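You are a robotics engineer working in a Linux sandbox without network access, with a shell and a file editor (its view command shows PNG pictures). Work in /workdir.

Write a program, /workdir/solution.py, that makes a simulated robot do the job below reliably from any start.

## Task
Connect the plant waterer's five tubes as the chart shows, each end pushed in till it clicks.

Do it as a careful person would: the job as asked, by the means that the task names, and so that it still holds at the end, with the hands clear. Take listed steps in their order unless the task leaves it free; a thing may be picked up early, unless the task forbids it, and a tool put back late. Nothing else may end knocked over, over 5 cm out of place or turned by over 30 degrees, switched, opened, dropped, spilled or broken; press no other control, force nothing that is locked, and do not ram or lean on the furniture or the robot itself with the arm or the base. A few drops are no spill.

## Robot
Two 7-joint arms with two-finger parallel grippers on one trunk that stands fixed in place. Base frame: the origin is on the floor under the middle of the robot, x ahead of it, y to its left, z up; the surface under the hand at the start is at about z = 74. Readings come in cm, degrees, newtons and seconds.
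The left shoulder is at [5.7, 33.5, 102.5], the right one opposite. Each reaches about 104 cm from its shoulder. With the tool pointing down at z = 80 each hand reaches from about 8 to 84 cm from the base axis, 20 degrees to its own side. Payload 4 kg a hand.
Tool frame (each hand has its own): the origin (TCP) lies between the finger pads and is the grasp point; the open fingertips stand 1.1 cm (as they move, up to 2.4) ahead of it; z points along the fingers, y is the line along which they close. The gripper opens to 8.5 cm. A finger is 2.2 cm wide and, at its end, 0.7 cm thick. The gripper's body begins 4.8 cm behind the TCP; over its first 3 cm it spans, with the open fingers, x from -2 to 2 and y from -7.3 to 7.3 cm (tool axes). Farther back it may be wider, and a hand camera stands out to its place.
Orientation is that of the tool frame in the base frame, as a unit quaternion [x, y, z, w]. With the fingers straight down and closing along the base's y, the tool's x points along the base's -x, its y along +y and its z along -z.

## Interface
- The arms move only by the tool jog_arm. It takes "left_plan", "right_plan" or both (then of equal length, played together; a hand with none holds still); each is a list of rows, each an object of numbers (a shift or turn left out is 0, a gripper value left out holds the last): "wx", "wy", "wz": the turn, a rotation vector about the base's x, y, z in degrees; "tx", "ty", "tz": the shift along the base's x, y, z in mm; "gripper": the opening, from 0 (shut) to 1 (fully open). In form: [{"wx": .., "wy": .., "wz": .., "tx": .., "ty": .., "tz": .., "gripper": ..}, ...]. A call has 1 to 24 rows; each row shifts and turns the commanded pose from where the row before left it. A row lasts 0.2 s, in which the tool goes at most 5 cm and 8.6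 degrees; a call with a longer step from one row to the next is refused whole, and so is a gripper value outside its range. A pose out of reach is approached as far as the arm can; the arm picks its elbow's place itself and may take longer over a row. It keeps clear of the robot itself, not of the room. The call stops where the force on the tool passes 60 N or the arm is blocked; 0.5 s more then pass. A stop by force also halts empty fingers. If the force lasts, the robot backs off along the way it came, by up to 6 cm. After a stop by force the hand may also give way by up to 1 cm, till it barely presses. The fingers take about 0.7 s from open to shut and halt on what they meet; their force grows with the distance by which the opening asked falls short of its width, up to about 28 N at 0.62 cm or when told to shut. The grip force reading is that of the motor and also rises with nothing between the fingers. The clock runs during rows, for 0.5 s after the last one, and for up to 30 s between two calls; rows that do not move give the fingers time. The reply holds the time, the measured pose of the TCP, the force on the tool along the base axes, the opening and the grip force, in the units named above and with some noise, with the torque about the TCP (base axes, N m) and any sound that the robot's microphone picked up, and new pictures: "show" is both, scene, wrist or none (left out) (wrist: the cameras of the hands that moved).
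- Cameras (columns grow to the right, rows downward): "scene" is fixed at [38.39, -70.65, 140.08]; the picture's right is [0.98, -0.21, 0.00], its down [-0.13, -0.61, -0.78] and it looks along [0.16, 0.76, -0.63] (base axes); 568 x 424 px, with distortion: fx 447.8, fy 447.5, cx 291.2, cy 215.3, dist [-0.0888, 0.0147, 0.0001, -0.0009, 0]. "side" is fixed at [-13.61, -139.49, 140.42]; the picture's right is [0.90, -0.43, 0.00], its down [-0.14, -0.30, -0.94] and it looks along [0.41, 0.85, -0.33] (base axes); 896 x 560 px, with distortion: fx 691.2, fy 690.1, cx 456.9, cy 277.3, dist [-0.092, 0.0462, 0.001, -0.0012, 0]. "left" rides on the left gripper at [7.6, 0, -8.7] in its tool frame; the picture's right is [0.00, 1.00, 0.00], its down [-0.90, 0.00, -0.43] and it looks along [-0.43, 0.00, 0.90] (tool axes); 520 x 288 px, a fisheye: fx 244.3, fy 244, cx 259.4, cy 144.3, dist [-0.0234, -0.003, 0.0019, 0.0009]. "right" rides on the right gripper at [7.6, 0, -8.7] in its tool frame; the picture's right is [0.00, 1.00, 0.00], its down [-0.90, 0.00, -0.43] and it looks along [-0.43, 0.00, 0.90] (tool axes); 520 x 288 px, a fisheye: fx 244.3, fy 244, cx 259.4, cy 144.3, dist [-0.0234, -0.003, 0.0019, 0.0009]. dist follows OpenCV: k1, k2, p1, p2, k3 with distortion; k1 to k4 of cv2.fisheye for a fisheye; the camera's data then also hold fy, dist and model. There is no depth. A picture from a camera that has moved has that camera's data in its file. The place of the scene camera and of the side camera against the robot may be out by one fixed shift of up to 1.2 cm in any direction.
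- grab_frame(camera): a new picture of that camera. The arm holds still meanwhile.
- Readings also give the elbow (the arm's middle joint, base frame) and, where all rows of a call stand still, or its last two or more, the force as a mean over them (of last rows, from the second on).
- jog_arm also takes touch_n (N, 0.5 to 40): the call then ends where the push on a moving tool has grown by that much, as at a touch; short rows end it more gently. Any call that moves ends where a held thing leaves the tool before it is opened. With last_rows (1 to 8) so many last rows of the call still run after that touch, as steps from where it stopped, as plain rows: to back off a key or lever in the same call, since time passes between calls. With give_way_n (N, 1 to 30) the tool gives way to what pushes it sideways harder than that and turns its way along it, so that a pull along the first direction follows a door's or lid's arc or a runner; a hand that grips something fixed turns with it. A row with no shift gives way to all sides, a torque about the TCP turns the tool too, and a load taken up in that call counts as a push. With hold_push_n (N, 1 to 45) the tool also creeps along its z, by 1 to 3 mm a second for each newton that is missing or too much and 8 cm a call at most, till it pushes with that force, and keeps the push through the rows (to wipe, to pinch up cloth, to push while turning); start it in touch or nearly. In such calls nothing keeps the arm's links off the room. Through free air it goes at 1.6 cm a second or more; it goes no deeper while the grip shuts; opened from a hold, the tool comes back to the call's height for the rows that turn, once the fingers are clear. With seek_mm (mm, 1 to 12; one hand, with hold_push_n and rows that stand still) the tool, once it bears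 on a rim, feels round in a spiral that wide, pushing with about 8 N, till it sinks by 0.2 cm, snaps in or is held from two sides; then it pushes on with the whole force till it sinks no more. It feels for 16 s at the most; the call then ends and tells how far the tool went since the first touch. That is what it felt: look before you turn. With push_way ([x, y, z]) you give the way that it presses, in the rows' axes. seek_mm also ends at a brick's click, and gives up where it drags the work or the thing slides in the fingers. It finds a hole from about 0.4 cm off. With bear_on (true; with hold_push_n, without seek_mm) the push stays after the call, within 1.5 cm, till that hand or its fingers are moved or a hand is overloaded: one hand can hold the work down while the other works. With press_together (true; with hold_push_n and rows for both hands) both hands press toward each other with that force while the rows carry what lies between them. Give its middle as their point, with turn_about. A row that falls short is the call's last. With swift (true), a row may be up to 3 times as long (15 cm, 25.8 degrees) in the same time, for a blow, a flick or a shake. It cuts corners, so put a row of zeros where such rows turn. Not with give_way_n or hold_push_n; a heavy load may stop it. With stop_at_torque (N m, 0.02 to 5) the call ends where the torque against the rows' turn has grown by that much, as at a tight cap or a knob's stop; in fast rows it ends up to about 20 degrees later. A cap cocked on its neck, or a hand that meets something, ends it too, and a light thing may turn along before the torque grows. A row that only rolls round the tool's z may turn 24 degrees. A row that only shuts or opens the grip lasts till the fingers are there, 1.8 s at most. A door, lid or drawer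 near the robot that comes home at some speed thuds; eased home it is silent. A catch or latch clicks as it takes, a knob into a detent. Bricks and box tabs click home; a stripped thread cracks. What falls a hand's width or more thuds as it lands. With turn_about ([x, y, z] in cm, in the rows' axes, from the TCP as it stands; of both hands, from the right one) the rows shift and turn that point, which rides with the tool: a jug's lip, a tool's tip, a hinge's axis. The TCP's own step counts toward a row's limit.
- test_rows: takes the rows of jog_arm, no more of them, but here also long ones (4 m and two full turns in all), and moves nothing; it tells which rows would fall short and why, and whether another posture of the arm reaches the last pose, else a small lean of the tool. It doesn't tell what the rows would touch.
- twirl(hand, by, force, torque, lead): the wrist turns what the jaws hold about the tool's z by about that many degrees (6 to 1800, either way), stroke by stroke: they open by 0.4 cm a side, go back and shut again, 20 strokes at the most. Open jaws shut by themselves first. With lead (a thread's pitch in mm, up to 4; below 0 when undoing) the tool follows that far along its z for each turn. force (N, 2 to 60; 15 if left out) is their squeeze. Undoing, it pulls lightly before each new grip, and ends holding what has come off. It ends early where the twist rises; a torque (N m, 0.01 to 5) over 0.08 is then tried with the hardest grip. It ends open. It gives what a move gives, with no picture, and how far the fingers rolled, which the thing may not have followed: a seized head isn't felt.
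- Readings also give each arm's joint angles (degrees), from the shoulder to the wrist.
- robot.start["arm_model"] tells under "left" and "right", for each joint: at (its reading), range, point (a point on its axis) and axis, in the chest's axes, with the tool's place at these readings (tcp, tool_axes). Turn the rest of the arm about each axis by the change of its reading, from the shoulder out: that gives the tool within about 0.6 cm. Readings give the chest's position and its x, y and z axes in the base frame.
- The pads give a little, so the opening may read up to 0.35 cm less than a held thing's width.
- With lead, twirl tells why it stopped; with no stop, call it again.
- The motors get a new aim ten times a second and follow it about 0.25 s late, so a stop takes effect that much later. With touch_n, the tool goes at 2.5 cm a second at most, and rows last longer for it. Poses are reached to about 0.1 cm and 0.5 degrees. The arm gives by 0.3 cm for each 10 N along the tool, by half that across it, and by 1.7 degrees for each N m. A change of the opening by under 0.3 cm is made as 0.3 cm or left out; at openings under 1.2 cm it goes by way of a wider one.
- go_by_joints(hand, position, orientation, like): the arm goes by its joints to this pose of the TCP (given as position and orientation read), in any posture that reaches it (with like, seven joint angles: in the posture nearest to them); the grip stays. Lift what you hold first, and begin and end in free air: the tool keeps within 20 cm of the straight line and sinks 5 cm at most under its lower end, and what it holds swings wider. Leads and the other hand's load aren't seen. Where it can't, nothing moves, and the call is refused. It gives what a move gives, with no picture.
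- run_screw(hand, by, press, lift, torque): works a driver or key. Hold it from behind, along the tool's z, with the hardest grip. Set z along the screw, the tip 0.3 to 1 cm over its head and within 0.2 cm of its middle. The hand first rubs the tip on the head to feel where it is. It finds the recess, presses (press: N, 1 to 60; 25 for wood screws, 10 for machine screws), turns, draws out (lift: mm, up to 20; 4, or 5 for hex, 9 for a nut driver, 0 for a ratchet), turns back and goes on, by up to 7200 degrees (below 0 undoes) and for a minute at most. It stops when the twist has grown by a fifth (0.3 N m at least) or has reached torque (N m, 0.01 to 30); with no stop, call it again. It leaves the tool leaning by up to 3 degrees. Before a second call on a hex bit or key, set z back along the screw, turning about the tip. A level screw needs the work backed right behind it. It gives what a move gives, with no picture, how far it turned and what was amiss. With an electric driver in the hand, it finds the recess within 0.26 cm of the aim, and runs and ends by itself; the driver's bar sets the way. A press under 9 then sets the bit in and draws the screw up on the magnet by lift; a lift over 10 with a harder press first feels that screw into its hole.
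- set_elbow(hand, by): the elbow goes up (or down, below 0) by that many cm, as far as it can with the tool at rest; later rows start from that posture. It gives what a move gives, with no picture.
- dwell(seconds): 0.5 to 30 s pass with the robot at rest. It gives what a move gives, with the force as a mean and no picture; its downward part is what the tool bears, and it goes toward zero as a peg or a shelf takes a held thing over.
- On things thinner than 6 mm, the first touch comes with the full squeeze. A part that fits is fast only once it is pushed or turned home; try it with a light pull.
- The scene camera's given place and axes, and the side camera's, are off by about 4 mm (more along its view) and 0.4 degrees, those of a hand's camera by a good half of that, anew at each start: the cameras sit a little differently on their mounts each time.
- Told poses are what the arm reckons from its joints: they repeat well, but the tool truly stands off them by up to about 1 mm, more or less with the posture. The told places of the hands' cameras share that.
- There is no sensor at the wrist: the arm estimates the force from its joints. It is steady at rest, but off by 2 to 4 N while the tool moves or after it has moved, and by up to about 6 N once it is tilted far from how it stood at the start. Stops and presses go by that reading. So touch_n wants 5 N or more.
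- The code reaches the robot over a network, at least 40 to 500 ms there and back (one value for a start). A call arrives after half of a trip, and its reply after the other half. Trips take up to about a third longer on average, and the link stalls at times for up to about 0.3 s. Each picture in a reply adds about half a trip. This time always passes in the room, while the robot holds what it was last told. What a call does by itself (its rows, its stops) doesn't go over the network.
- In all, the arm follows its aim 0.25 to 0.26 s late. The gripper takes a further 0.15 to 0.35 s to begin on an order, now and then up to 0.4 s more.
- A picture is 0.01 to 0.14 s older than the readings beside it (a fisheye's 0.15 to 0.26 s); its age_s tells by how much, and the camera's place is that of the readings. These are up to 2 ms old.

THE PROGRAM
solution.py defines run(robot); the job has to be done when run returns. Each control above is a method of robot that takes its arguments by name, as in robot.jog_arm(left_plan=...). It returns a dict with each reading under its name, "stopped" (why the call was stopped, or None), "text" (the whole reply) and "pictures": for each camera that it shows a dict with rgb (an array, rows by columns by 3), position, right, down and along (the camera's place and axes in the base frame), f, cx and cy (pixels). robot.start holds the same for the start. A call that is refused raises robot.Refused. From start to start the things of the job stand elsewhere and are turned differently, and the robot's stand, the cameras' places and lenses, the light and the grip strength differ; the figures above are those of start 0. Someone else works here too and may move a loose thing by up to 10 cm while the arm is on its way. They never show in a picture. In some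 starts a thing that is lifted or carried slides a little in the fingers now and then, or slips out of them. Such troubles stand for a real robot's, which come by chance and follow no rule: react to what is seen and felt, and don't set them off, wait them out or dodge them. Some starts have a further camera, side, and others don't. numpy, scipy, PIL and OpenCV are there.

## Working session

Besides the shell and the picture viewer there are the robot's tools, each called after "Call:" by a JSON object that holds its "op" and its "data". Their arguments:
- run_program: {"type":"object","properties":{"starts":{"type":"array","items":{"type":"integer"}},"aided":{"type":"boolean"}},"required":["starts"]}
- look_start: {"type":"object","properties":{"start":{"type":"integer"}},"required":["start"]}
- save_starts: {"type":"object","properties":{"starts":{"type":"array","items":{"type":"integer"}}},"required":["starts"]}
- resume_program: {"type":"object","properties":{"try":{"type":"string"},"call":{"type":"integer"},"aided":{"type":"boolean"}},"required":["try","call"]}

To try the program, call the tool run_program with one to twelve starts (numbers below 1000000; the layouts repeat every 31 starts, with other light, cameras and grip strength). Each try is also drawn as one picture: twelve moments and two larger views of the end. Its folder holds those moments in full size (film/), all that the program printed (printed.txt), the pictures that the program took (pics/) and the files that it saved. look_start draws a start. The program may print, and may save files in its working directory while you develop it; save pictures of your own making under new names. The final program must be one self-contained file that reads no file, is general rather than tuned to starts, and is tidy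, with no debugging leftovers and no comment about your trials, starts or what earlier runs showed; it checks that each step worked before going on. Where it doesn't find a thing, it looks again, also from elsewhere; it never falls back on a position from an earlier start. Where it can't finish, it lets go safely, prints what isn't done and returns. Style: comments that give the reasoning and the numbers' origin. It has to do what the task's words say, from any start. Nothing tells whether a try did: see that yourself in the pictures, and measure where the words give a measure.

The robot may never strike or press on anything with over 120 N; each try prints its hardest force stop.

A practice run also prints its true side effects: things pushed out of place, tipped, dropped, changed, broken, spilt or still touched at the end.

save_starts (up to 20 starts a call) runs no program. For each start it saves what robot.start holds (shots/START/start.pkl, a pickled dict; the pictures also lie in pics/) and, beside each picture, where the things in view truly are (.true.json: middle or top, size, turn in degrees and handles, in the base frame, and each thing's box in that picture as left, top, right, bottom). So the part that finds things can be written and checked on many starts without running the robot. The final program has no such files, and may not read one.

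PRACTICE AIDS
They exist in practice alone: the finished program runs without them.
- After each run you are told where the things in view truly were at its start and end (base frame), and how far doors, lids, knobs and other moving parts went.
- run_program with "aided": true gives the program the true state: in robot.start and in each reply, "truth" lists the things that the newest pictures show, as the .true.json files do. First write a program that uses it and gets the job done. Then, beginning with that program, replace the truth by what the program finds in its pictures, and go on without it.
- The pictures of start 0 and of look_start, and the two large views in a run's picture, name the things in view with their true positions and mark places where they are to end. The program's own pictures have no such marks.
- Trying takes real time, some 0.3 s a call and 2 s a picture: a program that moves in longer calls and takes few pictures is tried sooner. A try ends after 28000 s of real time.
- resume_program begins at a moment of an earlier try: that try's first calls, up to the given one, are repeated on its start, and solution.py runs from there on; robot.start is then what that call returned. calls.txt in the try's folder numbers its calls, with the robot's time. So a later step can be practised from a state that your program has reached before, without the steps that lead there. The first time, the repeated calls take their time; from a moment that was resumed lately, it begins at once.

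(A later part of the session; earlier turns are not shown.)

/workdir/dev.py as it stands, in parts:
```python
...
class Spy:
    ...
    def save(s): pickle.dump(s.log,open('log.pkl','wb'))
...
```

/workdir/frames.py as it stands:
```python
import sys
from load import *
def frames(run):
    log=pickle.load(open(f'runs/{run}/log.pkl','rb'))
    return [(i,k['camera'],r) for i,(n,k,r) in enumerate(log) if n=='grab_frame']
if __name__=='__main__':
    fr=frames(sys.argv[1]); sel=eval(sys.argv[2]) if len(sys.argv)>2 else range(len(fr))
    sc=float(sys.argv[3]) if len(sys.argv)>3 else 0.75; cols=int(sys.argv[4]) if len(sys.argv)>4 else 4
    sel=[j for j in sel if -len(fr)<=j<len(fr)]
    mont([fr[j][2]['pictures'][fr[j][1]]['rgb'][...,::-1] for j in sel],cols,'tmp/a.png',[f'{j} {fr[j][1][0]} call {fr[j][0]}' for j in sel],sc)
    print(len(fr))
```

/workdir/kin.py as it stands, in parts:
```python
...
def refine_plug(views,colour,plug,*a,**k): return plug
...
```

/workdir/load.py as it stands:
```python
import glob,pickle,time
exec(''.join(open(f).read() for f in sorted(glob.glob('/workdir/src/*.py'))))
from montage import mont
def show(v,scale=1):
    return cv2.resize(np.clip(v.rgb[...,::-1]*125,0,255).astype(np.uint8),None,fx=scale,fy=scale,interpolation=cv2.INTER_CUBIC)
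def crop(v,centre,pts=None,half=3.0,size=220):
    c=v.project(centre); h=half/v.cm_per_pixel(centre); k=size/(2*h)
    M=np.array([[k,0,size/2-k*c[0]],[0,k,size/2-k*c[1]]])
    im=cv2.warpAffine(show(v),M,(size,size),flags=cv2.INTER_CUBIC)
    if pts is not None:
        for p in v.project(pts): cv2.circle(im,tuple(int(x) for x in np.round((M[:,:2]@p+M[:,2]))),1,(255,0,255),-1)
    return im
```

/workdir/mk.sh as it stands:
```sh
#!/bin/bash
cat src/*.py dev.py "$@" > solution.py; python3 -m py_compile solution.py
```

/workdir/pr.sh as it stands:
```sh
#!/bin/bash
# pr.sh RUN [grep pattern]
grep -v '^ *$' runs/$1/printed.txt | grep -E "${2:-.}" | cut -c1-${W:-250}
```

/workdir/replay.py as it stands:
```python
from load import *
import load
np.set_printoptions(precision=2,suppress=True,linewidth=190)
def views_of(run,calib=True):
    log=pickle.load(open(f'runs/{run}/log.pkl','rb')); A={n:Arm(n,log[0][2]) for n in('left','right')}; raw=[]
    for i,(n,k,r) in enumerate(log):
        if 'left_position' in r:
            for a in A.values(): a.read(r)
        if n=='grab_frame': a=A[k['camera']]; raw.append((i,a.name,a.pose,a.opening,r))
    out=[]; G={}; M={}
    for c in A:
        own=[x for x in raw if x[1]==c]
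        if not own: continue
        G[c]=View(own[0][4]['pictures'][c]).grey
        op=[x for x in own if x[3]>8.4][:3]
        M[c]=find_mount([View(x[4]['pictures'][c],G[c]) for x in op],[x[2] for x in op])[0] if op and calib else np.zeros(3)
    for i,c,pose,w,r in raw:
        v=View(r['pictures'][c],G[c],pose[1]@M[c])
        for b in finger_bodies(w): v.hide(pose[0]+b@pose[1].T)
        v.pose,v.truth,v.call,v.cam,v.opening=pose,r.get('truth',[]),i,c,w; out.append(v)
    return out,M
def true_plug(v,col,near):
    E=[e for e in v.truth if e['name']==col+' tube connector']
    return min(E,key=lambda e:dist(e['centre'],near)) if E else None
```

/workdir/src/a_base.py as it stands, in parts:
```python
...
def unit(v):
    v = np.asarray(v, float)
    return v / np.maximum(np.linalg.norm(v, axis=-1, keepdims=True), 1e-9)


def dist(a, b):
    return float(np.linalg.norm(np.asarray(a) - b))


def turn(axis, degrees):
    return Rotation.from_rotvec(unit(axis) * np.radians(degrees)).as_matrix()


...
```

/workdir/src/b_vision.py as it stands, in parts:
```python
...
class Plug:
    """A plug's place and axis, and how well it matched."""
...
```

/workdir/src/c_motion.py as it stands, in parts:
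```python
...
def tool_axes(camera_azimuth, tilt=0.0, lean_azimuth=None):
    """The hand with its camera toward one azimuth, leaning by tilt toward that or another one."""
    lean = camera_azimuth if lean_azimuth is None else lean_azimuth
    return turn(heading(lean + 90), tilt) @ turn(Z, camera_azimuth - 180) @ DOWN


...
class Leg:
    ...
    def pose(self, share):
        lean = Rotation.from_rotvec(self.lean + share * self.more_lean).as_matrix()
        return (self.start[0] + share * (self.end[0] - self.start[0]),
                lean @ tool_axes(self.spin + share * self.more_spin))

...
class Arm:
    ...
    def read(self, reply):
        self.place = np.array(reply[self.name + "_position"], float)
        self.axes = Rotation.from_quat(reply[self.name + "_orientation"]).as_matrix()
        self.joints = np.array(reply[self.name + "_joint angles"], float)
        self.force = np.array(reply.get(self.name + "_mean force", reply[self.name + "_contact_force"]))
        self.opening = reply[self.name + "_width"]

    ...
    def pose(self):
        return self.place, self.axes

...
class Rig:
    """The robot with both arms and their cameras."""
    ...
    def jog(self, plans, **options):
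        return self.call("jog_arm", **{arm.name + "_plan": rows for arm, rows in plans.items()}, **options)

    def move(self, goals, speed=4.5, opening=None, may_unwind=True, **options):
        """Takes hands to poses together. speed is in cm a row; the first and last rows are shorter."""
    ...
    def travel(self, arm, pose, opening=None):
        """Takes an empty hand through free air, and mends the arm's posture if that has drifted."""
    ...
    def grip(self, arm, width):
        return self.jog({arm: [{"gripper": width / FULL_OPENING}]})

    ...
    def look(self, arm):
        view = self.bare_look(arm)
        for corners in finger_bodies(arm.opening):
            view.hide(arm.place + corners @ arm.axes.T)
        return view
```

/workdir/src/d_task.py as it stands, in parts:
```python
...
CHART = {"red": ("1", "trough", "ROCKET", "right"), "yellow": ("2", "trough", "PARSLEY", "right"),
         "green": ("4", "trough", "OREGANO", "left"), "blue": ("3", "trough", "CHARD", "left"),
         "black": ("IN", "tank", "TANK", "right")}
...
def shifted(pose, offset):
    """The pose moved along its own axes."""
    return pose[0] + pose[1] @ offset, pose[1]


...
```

```bash
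cd /workdir && ./pr.sh 013_start6 | cut -c1-150
```

```text
l [57.84 -4.83 84.71] F[-0.6  2.7  0.9] w1.39 q[  -4   62  -52   78   16   41 -118]
[2 117s] [44.7  -3.52 83.02] [-1.08 -2.64  9.58] [46.0, -3.7, 81.3] 2 0
[3 119s] [44.69 -3.54 82.92] [-1.91 -2.84 13.36] [46.0, -3.7, 81.2] 2 0
   [4 120.5] jog_arm stopped: None | ['heard: snap']
[4 120s] [44.68 -3.52 82.49] [ 1.16 -0.83 12.2 ] [46.0, -3.7, 80.7] 2 1
   [11 133.4] jog_arm stopped: stopped in row 13 (left hand): the force on the tool changed by as much as was asked; the commanded pose now lies on th
[11 133s] probe tip [60.61 -5.97 85.32] [ 0.5 -0.3  2.1]
   [14 141.4] jog_arm stopped: stopped in row 13 (left hand): the force on the tool changed by as much as was asked; the commanded pose now lies on th
[14 141s] probe tip [62.01 -6.2  85.33] [0.4 1.1 0.3]
   [16 144.0] jog_arm stopped: None | ['left hand out of reach, approached as far as the arm can: row 2 (row 2: joint 4 at its end (1 is at the should
Traceback (most recent call last):
  File "solution.py", line 1032, in run
    job.move({L:(np.array([x,y,98.]),ax)},opening={L:0.01})
    ~~~~~~~~^^^^^^^^^^^^^^^^^^^^^^^^^^^^^^^^^^^^^^^^^^^^^^^
  File "solution.py", line 690, in move
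    raise Mishap(f"the {arm.name} hand didn't get there: {reply['stopped'] or 'out of reach'}")
<run_path>.Mishap: the left hand didn't get there: out of reach
```

```bash
cd /workdir && cat > e7.py <<'E'
def run(robot):
    global SPY
    SPY=spy=Spy(robot); job=Rig(spy); L,R=job.arms
    try:
        job.move({R:(R.place+[-0.35,0,0],R.axes)},speed=0.2)
        job.jog({R:[{'tz':-1.5}]*11+[{}]*3}); job.jog({R:[{'tz':2.0}]*5})
        for a in (L,R): job.grip(a,3)
        job.move({a:shifted(a.pose,[0,0,-7]) for a in (L,R)}); job.move({a:(a.place+12*Z,a.axes) for a in (L,R)})
        job.move({L:(np.array([45,30,105.]),L.axes)})
        def probe(port,u,v,az):
            p=np.r_[port,0]+turn(Z,-2)@[u,v,0]; ax=tool_axes(az)
            job.move({R:(p+(88+2.4)*Z,ax)}); r=job.move({R:(p+(82.6+2.4)*Z,ax)},speed=0.5,touch_n=7); z=R.place[2]-2.4; d=R.place-p
            job.move({R:(p+(88+2.4)*Z,ax)}); return '%.1f%s'%(z,'' if r['stopped'] else '-')
        job.move({R:(np.array([52,-22,104.]),tool_axes(180))},opening={R:0.01}); job.look(R)
        job.travel(R,(np.array([57,-22,104.]),tool_axes(270))); job.look(R)
        O,C=(57.5,-14.05),(57.2,-22.3)
        job.move({R:(np.r_[C,92],tool_axes(270))})
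        print('CHARD v=0',[(u,probe(C,u,0,270)) for u in(0.6,1.1,1.6,2.1,2.6,4,5.5,6.5,7.5)])
        print('CHARD v=2.5',[(u,probe(C,u,2.5,270)) for u in(1.1,1.6,2.1,2.6,3.1)])
        print('CHARD u=4',[(v,probe(C,4,v,270)) for v in(-3.5,-3,-2.5,-2,2,2.5,3,3.5)])
        print('OREG v=0',[(u,probe(O,u,0,270)) for u in(1.1,1.6,2.1,2.6,4)])
        print('label',[(u,probe(C,u,0,270)) for u in(-2,-3,-4)])
        print([t for t in spy.truth if 'trough' in t['name']])
    except Exception: print(traceback.format_exc())
    spy.save(); print(' '*3000)
E
./mk.sh e7.py
```

```text
(no output)
```

Call:
{"op": "resume_program", "data": {"try": "011_start6", "call": 69, "aided": true}}

```text
start 6: the program ran to its end; ended at 284 s after 104 calls; force stops 0; side effects: none; picture: runs/014_start6/film.png
truly, at the start (base frame, cm): blue tube middle [38.9, 28.6, 74.4]; blue tube connector middle [48.5, 28.6, 74.7], turned -103.0 degrees; blue tube connector middle [47.5, 24.3, 74.7], turned -103.0 degrees; black tube middle [33.7, 18.1, 74.4]; black tube connector middle [43.3, 19.2, 74.7], turned -97.0 degrees; black tube connector middle [42.8, 14.9, 74.7], turned -97.0 degrees; green tube middle [34.3, 10.8, 74.4]; green tube connector middle [44.0, 10.7, 74.7], turned -104.0 degrees; green tube connector middle [42.9, 6.4, 74.7], turned -104.0 degrees; red tube middle [38.8, -20.8, 74.4]; red tube connector middle [48.5, -20.9, 74.7], turned -104.0 degrees; red tube connector middle [47.4, -25.2, 74.7], turned -104.0 degrees; yellow tube middle [38.3, -32.0, 74.4]; yellow tube connector middle [47.9, -30.9, 74.7], turned -97.0 degrees; yellow tube connector middle [47.4, -35.2, 74.7], turned -97.0 degrees; herb trough middle [59.1, -9.9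, 79.6], turned -92.0 degrees
truly, at the end (base frame, cm): blue tube middle [38.9, 28.6, 74.4]; blue tube connector middle [48.5, 28.6, 74.7], turned -103.0 degrees; blue tube connector middle [47.5, 24.3, 74.7], turned -103.0 degrees; black tube middle [33.7, 18.1, 74.4]; black tube connector middle [43.3, 19.2, 74.7], turned -97.0 degrees; black tube connector middle [42.8, 14.9, 74.7], turned -97.0 degrees; green tube middle [34.3, 10.8, 74.4]; green tube connector middle [44.0, 10.7, 74.7], turned -104.0 degrees; green tube connector middle [42.9, 6.4, 74.7], turned -104.0 degrees; red tube middle [51.1, -5.0, 90.9]; red tube connector middle [58.0, -5.9, 83.0], turned 160.0 degrees; red tube connector middle [45.8, -3.6, 80.8], turned -150.0 degrees; yellow tube middle [38.3, -32.0, 74.4]; yellow tube connector middle [47.9, -30.9, 74.7], turned -97.0 degrees; yellow tube connector middle [47.4, -35.2, 74.7], turned -97.0 degrees; herb trough middle [59.5, -10.1, 79.6], turned -93.0 degrees
```

```bash
cd /workdir && ./pr.sh 014_start6 | grep -v "^   \["; python3 frames.py 014_start6 'range(2)' 1.5 2
```

```text
CHARD v=0 [(0.6, '82.6-'), (1.1, '84.7'), (1.6, '85.3'), (2.1, '85.3'), (2.6, '85.3'), (4, '85.3'), (5.5, '85.3'), (6.5, '85.3'), (7.5, '84.7')]
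CHARD v=2.5 [(1.1, '82.6-'), (1.6, '82.6-'), (2.1, '85.3'), (2.6, '85.3'), (3.1, '85.3')]
CHARD u=4 [(-3.5, '85.3'), (-3, '85.3'), (-2.5, '85.3'), (-2, '85.3'), (2, '85.3'), (2.5, '85.3'), (3, '85.3'), (3.5, '85.3')]
OREG v=0 [(1.1, '82.5-'), (1.6, '83.1'), (2.1, '84.7'), (2.6, '85.3'), (4, '85.3')]
label [(-2, '82.6-'), (-3, '82.6-'), (-4, '82.5-')]
[{'name': 'herb trough', 'centre': [59.5, -10.1, 79.6], 'size': [34.4, 11.2, 11.3], 'yaw': -93.0, 'tilt': 0, 'foot_top_z': [74.0, 85.3]}]
2
```

View /workdir/tmp/a.png

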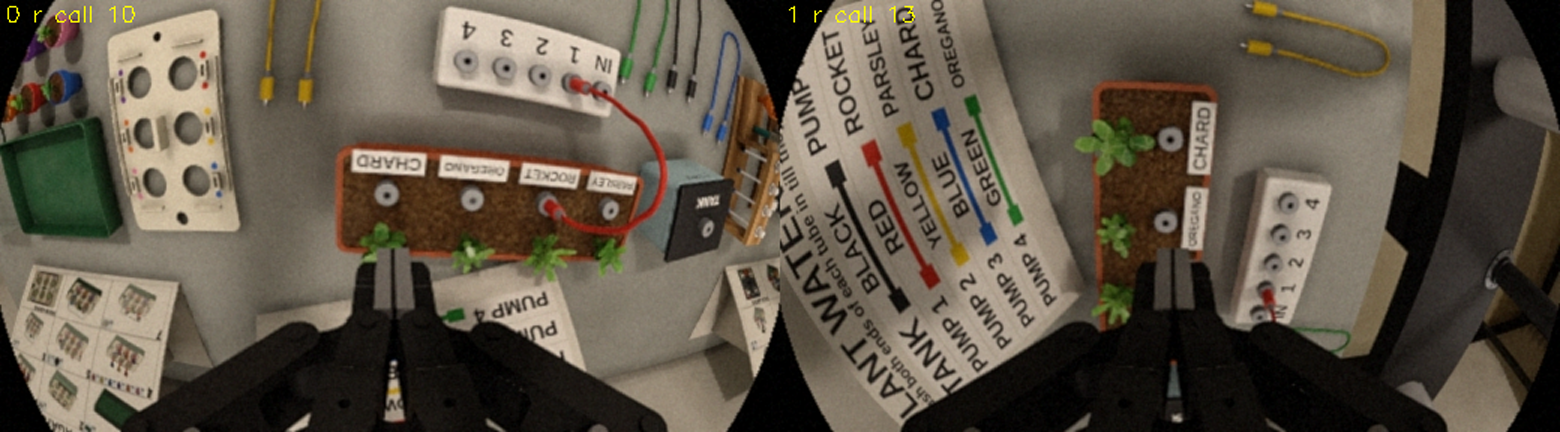

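```bash
cd /workdir && cat > t25.py <<'E'
from replay import *
import sys,re
E={}
for run in sys.argv[1:]:
    V,M=views_of(run); byc={v.call:v for v in V}; txt=open(f'runs/{run}/printed.txt').read()
    for m in re.finditer(r'\[(\d+) \d+s\] close \S+ \[(.*?)\] \[(.*?)\]',txt):
        c=int(m[1]); p=np.array(m[2].split(),float); ax=np.array(m[3].split(),float); i=V.index(byc[c])
        far,close,btw=V[i-3:i-1],V[i-1:i+1],V[i+1]
        col=min(CHART,key=lambda k:min([dist(e['centre'],p) for e in close[1].truth if e['name']==k+' tube connector'] or [99]))
        T=np.array([true_plug(v,col,p)['centre'] for v in far+close+[btw]]); t=T[2:].mean(0)
        R=btw.pose[1]; back=unit(R[:,0]*[1,1,0]); B=np.column_stack([back,np.cross(Z,back),Z]); out=[]
        for name,vs in(('far',far),('close',close),('all4',far+close),('all5',far+close+[btw])):
            q=refine_plug(vs,col,Plug(p,ax)); e=(q.place-t)@B; E.setdefault(name,[]).append(e); out.append(f'{name} {e}')
        print(run[4:],col[:3],btw.cam[0],*out,'sway',np.ptp(T,axis=0))
for k,e in E.items(): print(k,np.mean(e,0),np.std(e,0))
E
python3 t25.py 011_start{0,2,5,6,8}
```

```text
start0 red l far [-0.19  0.1  -0.19] close [ 0.07 -0.01  0.05] all4 [-0.08  0.08 -0.1 ] all5 [-0.04  0.06 -0.06] sway [0. 0. 0.]
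start0 red r far [-0.2   0.07 -0.1 ] close [-0.34 -0.02 -0.27] all4 [-0.24  0.04 -0.15] all5 [-0.16  0.06 -0.08] sway [0. 0. 0.]
start0 yel l far [-0.21  0.02 -0.06] close [-0.05  0.02  0.06] all4 [-0.09  0.02  0.04] all5 [-0.16  0.03 -0.02] sway [0. 0. 0.]
start2 red l far [-0.21  0.06 -0.03] close [-0.04 -0.02  0.01] all4 [-0.11  0.02 -0.  ] all5 [-0.07 -0.    0.01] sway [0. 0. 0.]
start2 red r far [-0.01  0.13  0.08] close [-0.01  0.06  0.04] all4 [0.04 0.11 0.09] all5 [0.04 0.1  0.08] sway [0.2 0.1 0.3]
start2 yel l far [-0.14  0.05 -0.06] close [0.13 0.04 0.08] all4 [0.05 0.06 0.04] all5 [0.07 0.04 0.06] sway [0. 0. 0.]
start2 yel r far [-0.2   0.04 -0.06] close [-0.13 -0.05 -0.01] all4 [-0.05  0.01  0.05] all5 [-0.05 -0.01  0.05] sway [0. 0. 0.]
start5 red l far [-0.16  0.06 -0.17] close [-0.07  0.05 -0.05] all4 [-0.06  0.04 -0.07] all5 [-0.03  0.02 -0.05] sway [0. 0. 0.]
start5 red r far [ 0.02  0.01 -0.05] close [-0.01 -0.02 -0.08] all4 [ 0.04  0.01 -0.05] all5 [ 0.01 -0.01 -0.08] sway [0.2 0.  0. ]
start5 yel l far [-0.08 -0.01 -0.16] close [-0.06  0.04 -0.13] all4 [-0.   -0.   -0.09] all5 [ 0.01 -0.01 -0.08] sway [0. 0. 0.]
start5 yel r far [ 0.09  0.02 -0.06] close [0.16 0.02 0.01] all4 [ 0.14  0.02 -0.01] all5 [0.17 0.02 0.02] sway [0. 0. 0.]
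start5 gre r far [-0.41 -0.01 -0.14] close [-0.26 -0.08 -0.08] all4 [-0.21 -0.03 -0.04] all5 [-0.18 -0.03 -0.02] sway [0. 0. 0.]
start5 gre l far [-0.01 -0.09 -0.04] close [-0.25  0.03 -0.2 ] all4 [-0.08 -0.06 -0.1 ] all5 [-0.04 -0.07 -0.06] sway [0. 0. 0.]
start5 blu r far [-0.06  0.1   0.02] close [-0.28 -0.03 -0.14] all4 [-0.09  0.08 -0.01] all5 [-0.12  0.06 -0.03] sway [0. 0. 0.]
start5 blu l far [ 0.1  -0.09  0.  ] close [ 0.01  0.02 -0.08] all4 [ 0.1  -0.05 -0.01] all5 [ 0.12 -0.06  0.01] sway [0. 0. 0.]
start6 red l far [0.11 0.02 0.15] close [ 0.14 -0.02  0.11] all4 [0.07 0.01 0.1 ] all5 [0.03 0.02 0.06] sway [0. 0. 0.]
start6 red r far [-0.08  0.   -0.08] close [0.21 0.08 0.08] all4 [ 0.03  0.02 -0.02] all5 [ 0.01 -0.   -0.04] sway [0. 0. 0.]
start6 yel l far [-0.08  0.04  0.05] close [ 0.03 -0.06  0.19] all4 [-0.04 -0.01  0.14] all5 [-0.08 -0.    0.09] sway [0. 0. 0.]
start8 red l far [-0.11  0.18 -0.25] close [0.15 0.   0.11] all4 [0.07 0.05 0.05] all5 [0.03 0.06 0.01] sway [0. 0. 0.]
start8 red r far [ 0.08  0.04 -0.06] close [0.42 0.05 0.21] all4 [0.39 0.05 0.17] all5 [0.29 0.03 0.1 ] sway [0. 0. 0.]
start8 yel l far [-0.03  0.03 -0.07] close [ 0.28 -0.11  0.18] all4 [ 0.08 -0.01  0.02] all5 [ 0.09 -0.02  0.03] sway [0. 0. 0.]
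far [-0.08  0.04 -0.06] [0.13 0.06 0.09]
close [ 0. -0.  0.] [0.19 0.05 0.12]
all4 [-0.    0.02  0.  ] [0.13 0.04 0.08]
all5 [-0.    0.01 -0.  ] [0.11 0.04 0.06]
```

```bash
cd /workdir && ls && wc -l src/*.py dev.py && cat src/a_base.py src/c_motion.py
```

```text
__pycache__
calls.py
dev.py
e1.py
e2.py
e3.py
e4.py
e5.py
e6.py
e7.py
frames.py
kin.py
lib.py
load.py
mk.sh
montage.py
ortho.py
pics
pr.sh
replay.py
rod.py
runs
series.py
shots
solution.py
src
start0
t1.py
t10.py
t11.py
t12.py
t13.py
t14.py
t15.py
t16.py
t17.py
t18.py
t19.py
t2.py
t20.py
t21.py
t22.py
t23.py
t24.py
t25.py
t3.py
t4.py
t5.py
t6.py
t7.py
t8.py
t9.py
tmp
truth.py
   75 src/a_base.py
  419 src/b_vision.py
  225 src/c_motion.py
  267 src/d_task.py
   32 dev.py
 1018 total
import cv2
import numpy as np
from scipy import ndimage
from scipy.optimize import least_squares
from scipy.spatial import cKDTree
from scipy.spatial.transform import Rotation

X, Y, Z = np.eye(3)
TABLE = 74.0
FULL_OPENING = 8.5
CAMERA = np.array([7.6, 0.0, -8.7])     # a hand's camera in its tool's frame

# A plug, measured in close pictures: a coloured barrel, a steel spigot ahead of it and a grey
# cone behind it. Its place is the barrel's middle, its axis points to the spigot.
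BARREL_R, BARREL_HALF = 0.7, 1.3
SPIGOT, CONE, CONE_R = 0.8, 0.8, 0.5
RIM = 1.22      # the barrel's edges are rounded, so its rims show this far from its middle
TUBE_R = 0.25
# A port is an upright grey boss with a dark mouth. Its place is the middle of its top.
BOSS_R, BOSS_HEIGHT, MOUTH_R = 1.1, 1.2, 0.3

# Shares of red, green and blue in the tubes' colours once the table is balanced to grey.
HUES = {"red": (0.60, 0.215, 0.185), "yellow": (0.487, 0.417, 0.096),
        "blue": (0.157, 0.29, 0.553), "green": (0.235, 0.50, 0.265)}


def unit(v):
    v = np.asarray(v, float)
    return v / np.maximum(np.linalg.norm(v, axis=-1, keepdims=True), 1e-9)


def dist(a, b):
    return float(np.linalg.norm(np.asarray(a) - b))


def turn(axis, degrees):
    return Rotation.from_rotvec(unit(axis) * np.radians(degrees)).as_matrix()


def heading(azimuth):
    """The level unit vector at this azimuth (0 ahead, 90 to the robot's left)."""
    return np.array([np.cos(np.radians(azimuth)), np.sin(np.radians(azimuth)), 0.0])


def azimuth_of(v):
    return float(np.degrees(np.arctan2(v[1], v[0])))


def angle_between(a, b):
    return float(np.degrees(np.arccos(np.clip(unit(a) @ unit(b), -1, 1))))


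def wrap(degrees):
    return (degrees + 180) % 360 - 180


def ramp(x, low, high):
    """0 at low, 1 at high and straight in between; high may be the smaller one."""
    return np.clip((x - low) / (high - low), 0, 1)


def grid(low, high, step):
    """Points that fill a box, as an array of shape (nx, ny, nz, 3)."""
    steps = np.broadcast_to(step, 3)
    axes = [np.arange(a, b + 1e-6, s) for a, b, s in zip(low, high, steps)]
    return np.stack(np.meshgrid(*axes, indexing="ij"), -1)


def directions(middle, spread, step):
    """Unit vectors about step degrees apart that lie within spread degrees of middle."""
    count = int(41253 / step ** 2)                   # a sphere has 41253 square degrees
    k = np.arange(count) + 0.5
    z, a = 1 - 2 * k / count, k * np.pi * (3 - 5 ** 0.5)
    v = np.stack([np.sqrt(1 - z * z) * np.cos(a), np.sqrt(1 - z * z) * np.sin(a), z], -1)
    return v[v @ unit(middle) >= np.cos(np.radians(spread))]


# ---------------------------------------------------------------------------- moving

DOWN = np.diag([-1.0, 1.0, -1.0])   # fingers down, camera toward the robot
ELBOW_OUT = 13.0    # with the elbows this far outward the arms keep apart, and no upper arm is upright


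def tool_axes(camera_azimuth, tilt=0.0, lean_azimuth=None):
    """The hand with its camera toward one azimuth, leaning by tilt toward that or another one."""
    lean = camera_azimuth if lean_azimuth is None else lean_azimuth
    return turn(heading(lean + 90), tilt) @ turn(Z, camera_azimuth - 180) @ DOWN


def lean_and_spin(axes):
    """Splits an orientation into a lean (a level rotation vector) and the camera's azimuth."""
    up = -axes[:, 2]
    lean = unit(np.cross(Z, up)) * np.arccos(np.clip(up[2], -1, 1))
    return lean, azimuth_of(Rotation.from_rotvec(-lean).apply(axes[:, 0]))


def finger_bodies(opening):
    """Corners of boxes that hold the fingers and their links, in the tool's frame."""
    tip, half = 2.4 - 1.3 * (opening / FULL_OPENING) ** 2, opening / 2
    # Each end of a box: its z, its half width along x, and from where to where it spans y.
    finger = ((tip, 1.15, half, half + 0.8), (tip - 3.8, 1.4, half, half + 1.5))
    links = ((tip - 3.8, 1.9, half, half + 3.3), (-8.0, 3.0, min(half, 1.0), 7.5))
    return [np.array([[x * width, sign * y, z] for z, width, *span in body for x in (-1, 1) for y in span])
            for body in (finger, links) for sign in (1, -1)]


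class Leg:
    """A stretch of a hand's way: straight, with lean and spin changing evenly."""

    def __init__(self, start, end, extra_spin=0):
        self.start, self.end = start, end
        self.lean, self.spin = lean_and_spin(start[1])
        lean, spin = lean_and_spin(end[1])
        self.more_lean, self.more_spin = lean - self.lean, wrap(spin - self.spin) + extra_spin
        self.length = dist(start[0], end[0])
        self.angle = np.hypot(np.degrees(np.linalg.norm(self.more_lean)), self.more_spin)

    def pose(self, share):
        lean = Rotation.from_rotvec(self.lean + share * self.more_lean).as_matrix()
        return (self.start[0] + share * (self.end[0] - self.start[0]),
                lean @ tool_axes(self.spin + share * self.more_spin))

    def rows(self, shares):
        poses = [self.pose(s) for s in shares]
        steps = [np.r_[10 * (b[0] - a[0]), Rotation.from_matrix(b[1] @ a[1].T).as_rotvec(degrees=True)]
                 for a, b in zip(poses, poses[1:])]
        return [dict(zip(("tx", "ty", "tz", "wx", "wy", "wz"), map(float, s))) for s in steps]


class Arm:
    """One arm: its last readings, and a model of how its joints will move."""

    def __init__(self, name, start):
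        self.name, self.side = name, 1 if name == "left" else -1
        model = start["arm_model"][name]
        chest, origin = np.array(start["chest axes"]).T, np.array(start["chest position"])
        self.zero, self.limit = np.array(model["at"]), np.array(model["range"])
        self.points = np.array(model["point"]) @ chest.T + origin
        self.hinges = unit(np.array(model["axis"]) @ chest.T)
        self.tool = chest @ model["tcp"] + origin, chest @ np.array(model["tool_axes"]).T
        self.read(start)
        self.grey = None            # the table's colour to its camera
        self.mount = np.zeros(3)    # how far that camera sits off its told place
        self.held = None            # the plug between its fingers, in the tool's frame

    def read(self, reply):
        self.place = np.array(reply[self.name + "_position"], float)
        self.axes = Rotation.from_quat(reply[self.name + "_orientation"]).as_matrix()
        self.joints = np.array(reply[self.name + "_joint angles"], float)
        self.force = np.array(reply.get(self.name + "_mean force", reply[self.name + "_contact_force"]))
        self.opening = reply[self.name + "_width"]

    @property
    def pose(self):
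        return self.place, self.axes

    def forward(self, joints):
        """The tool's place and axes, and each joint's point and axis."""
        turns = Rotation.from_rotvec(self.hinges * np.radians(joints - self.zero)[:, None]).as_matrix()
        axes, shift, points, hinges = np.eye(3), np.zeros(3), [], []
        for point, hinge, own in zip(self.points, self.hinges, turns):
            points.append(axes @ point + shift)
            hinges.append(axes @ hinge)
            shift, axes = shift + axes @ (point - own @ point), axes @ own
        return axes @ self.tool[0] + shift, axes @ self.tool[1], np.array(points), np.array(hinges)

    def follow(self, leg):
        """The joints after a leg, and the strain on it: how far the tool misses (cm) and a
        twentieth of the degrees by which joints want to pass their stops.

        Like the robot, it takes the least joint motion and holds a joint at its stop.
        """
        count, joints, worst, excess = int(max(leg.length / 4, leg.angle / 10)) + 1, self.joints, 0.0, 0.0
        for k in range(1, count + 1):
            goal, goal_axes = leg.pose(k / count)
            for attempt in range(4):
                place, axes, points, hinges = self.forward(joints)
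                miss = np.r_[(goal - place) / 20, Rotation.from_matrix(goal_axes @ axes.T).as_rotvec()]
                if attempt == 3 or np.linalg.norm(miss) < 0.003:
                    break
                slopes = np.r_[np.cross(hinges, place - points).T / 20, hinges.T]
                for _ in range(2):
                    step = np.degrees(slopes.T @ np.linalg.solve(slopes @ slopes.T + 1e-3 * np.eye(6), miss))
                    moved = np.clip(joints + step, self.limit[:, 0] + 1, self.limit[:, 1] - 1)
                    excess += abs(joints + step - moved).sum()
                    slopes = slopes * (moved == joints + step)
                joints = moved
            worst = max(worst, 20 * np.linalg.norm(miss), (14 - joints[1]) / 5)
        return joints, worst + excess / 20

    def leg_to(self, pose, may_unwind=True):
        """The leg to a pose. The last joint can't pass its stop, so the hand may have to spin
        the long way round."""
        leg = Leg(self.pose, pose)
        if may_unwind:
            strain = self.follow(leg)[1]
            if strain > 0.8:
                other = Leg(self.pose, pose, -360 * np.sign(leg.more_spin))
                if self.follow(other)[1] + 0.5 < strain:
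                    return other
        return leg

    def elbow_out(self, joints):
        """How far the elbow stands to the arm's own side of the upright plane through shoulder
        and wrist."""
        points = self.forward(joints)[2]
        return self.side * (points[3] - points[1]) @ unit(np.cross(Z, points[5] - points[1]))

    def posture(self, pose):
        """Joints for a pose with the elbow up and 8 cm outward, where the arms keep apart."""
        def misses(joints):
            place, axes = self.forward(joints)[:2]
            return np.r_[place - pose[0], 20 * Rotation.from_matrix(axes @ pose[1].T).as_rotvec(),
                         0.05 * (self.elbow_out(joints) - ELBOW_OUT)]

        bounds = self.limit[:, 0] + 4, self.limit[:, 1] - 4
        bounds[0][[1, 5]] = 10      # shoulder and wrist bend one way only
        fits = [least_squares(misses, [0, 35, -30, 85, 10, 70, last], bounds=bounds, max_nfev=40)
                for last in (-120, 0, 120)]
        return min(fits, key=lambda fit: fit.cost + 1e-7 * np.sum(fit.x[:3] ** 2)).x

    def to_room(self, plug):
        return Plug(self.place + self.axes @ plug.place, self.axes @ plug.axis, plug.score)

    def to_tool(self, plug):
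        return Plug((plug.place - self.place) @ self.axes, plug.axis @ self.axes, plug.score)


class Mishap(Exception):
    """A step didn't work out; the text says how."""


class Rig:
    """The robot with both arms and their cameras."""

    def __init__(self, robot):
        self.robot = robot
        self.clicks = 0
        self.arms = self.left, self.right = Arm("left", robot.start), Arm("right", robot.start)

    def other(self, arm):
        return self.right if arm is self.left else self.left

    def call(self, control, **arguments):
        reply = getattr(self.robot, control)(**arguments)
        for arm in self.arms:
            arm.read(reply)
        self.clicks += any(line.startswith("heard") and ("snap" in line or "click" in line)
                           for line in reply["text"].splitlines())
        return reply

    def jog(self, plans, **options):
        return self.call("jog_arm", **{arm.name + "_plan": rows for arm, rows in plans.items()}, **options)

    def move(self, goals, speed=4.5, opening=None, may_unwind=True, **options):
        """Takes hands to poses together. speed is in cm a row; the first and last rows are shorter."""
        legs = {arm: arm.leg_to(pose, may_unwind) for arm, pose in goals.items()}
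        # The robot takes 8.6 degrees a row at most.
        need = max(max(leg.length / speed, leg.angle / min(8.2, 3 * speed)) for leg in legs.values())
        sizes = np.r_[0.5, np.ones(max(int(np.ceil(need - 1)), 0)), 0.5]
        shares = np.r_[0, np.cumsum(sizes) / sizes.sum()]
        plans = {arm: leg.rows(shares) for arm, leg in legs.items()}
        for arm, width in (opening or {}).items():
            plans[arm][0]["gripper"] = width / FULL_OPENING
        for k in range(0, len(sizes), 24):
            reply = self.jog({arm: rows[k:k + 24] for arm, rows in plans.items()}, **options)
            if reply["stopped"]:
                break
        for arm, (place, axes) in goals.items():
            if "touch_n" not in options and (dist(arm.place, place) > 0.6 or angle_between(arm.axes[:, 0], axes[:, 0]) > 3):
                raise Mishap(f"the {arm.name} hand didn't get there: {reply['stopped'] or 'out of reach'}")
        return reply

    def travel(self, arm, pose, opening=None):
        """Takes an empty hand through free air, and mends the arm's posture if that has drifted."""
        joints, strain = arm.follow(arm.leg_to(pose))
        if strain > 0.8 or abs(arm.elbow_out(joints) - ELBOW_OUT) > 5:
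            try:
                self.call("go_by_joints", hand=arm.name, position=pose[0].tolist(),
                          orientation=Rotation.from_matrix(pose[1]).as_quat().tolist(),
                          like=arm.posture(pose).tolist())
            except self.robot.Refused as refusal:
                dbg('refused', refusal)
                pass                # the rows below then take it there in its present posture
        self.move({arm: pose}, speed=3 if arm.held else 4.5, opening={arm: opening} if opening else None)

    def grip(self, arm, width):
        return self.jog({arm: [{"gripper": width / FULL_OPENING}]})

    def wait(self, seconds):
        return self.call("dwell", seconds=seconds)

    def bare_look(self, arm):
        return View(self.robot.grab_frame(camera=arm.name)["pictures"][arm.name], arm.grey, arm.axes @ arm.mount)

    def look(self, arm):
        view = self.bare_look(arm)
        for corners in finger_bodies(arm.opening):
            view.hide(arm.place + corners @ arm.axes.T)
        return view
```

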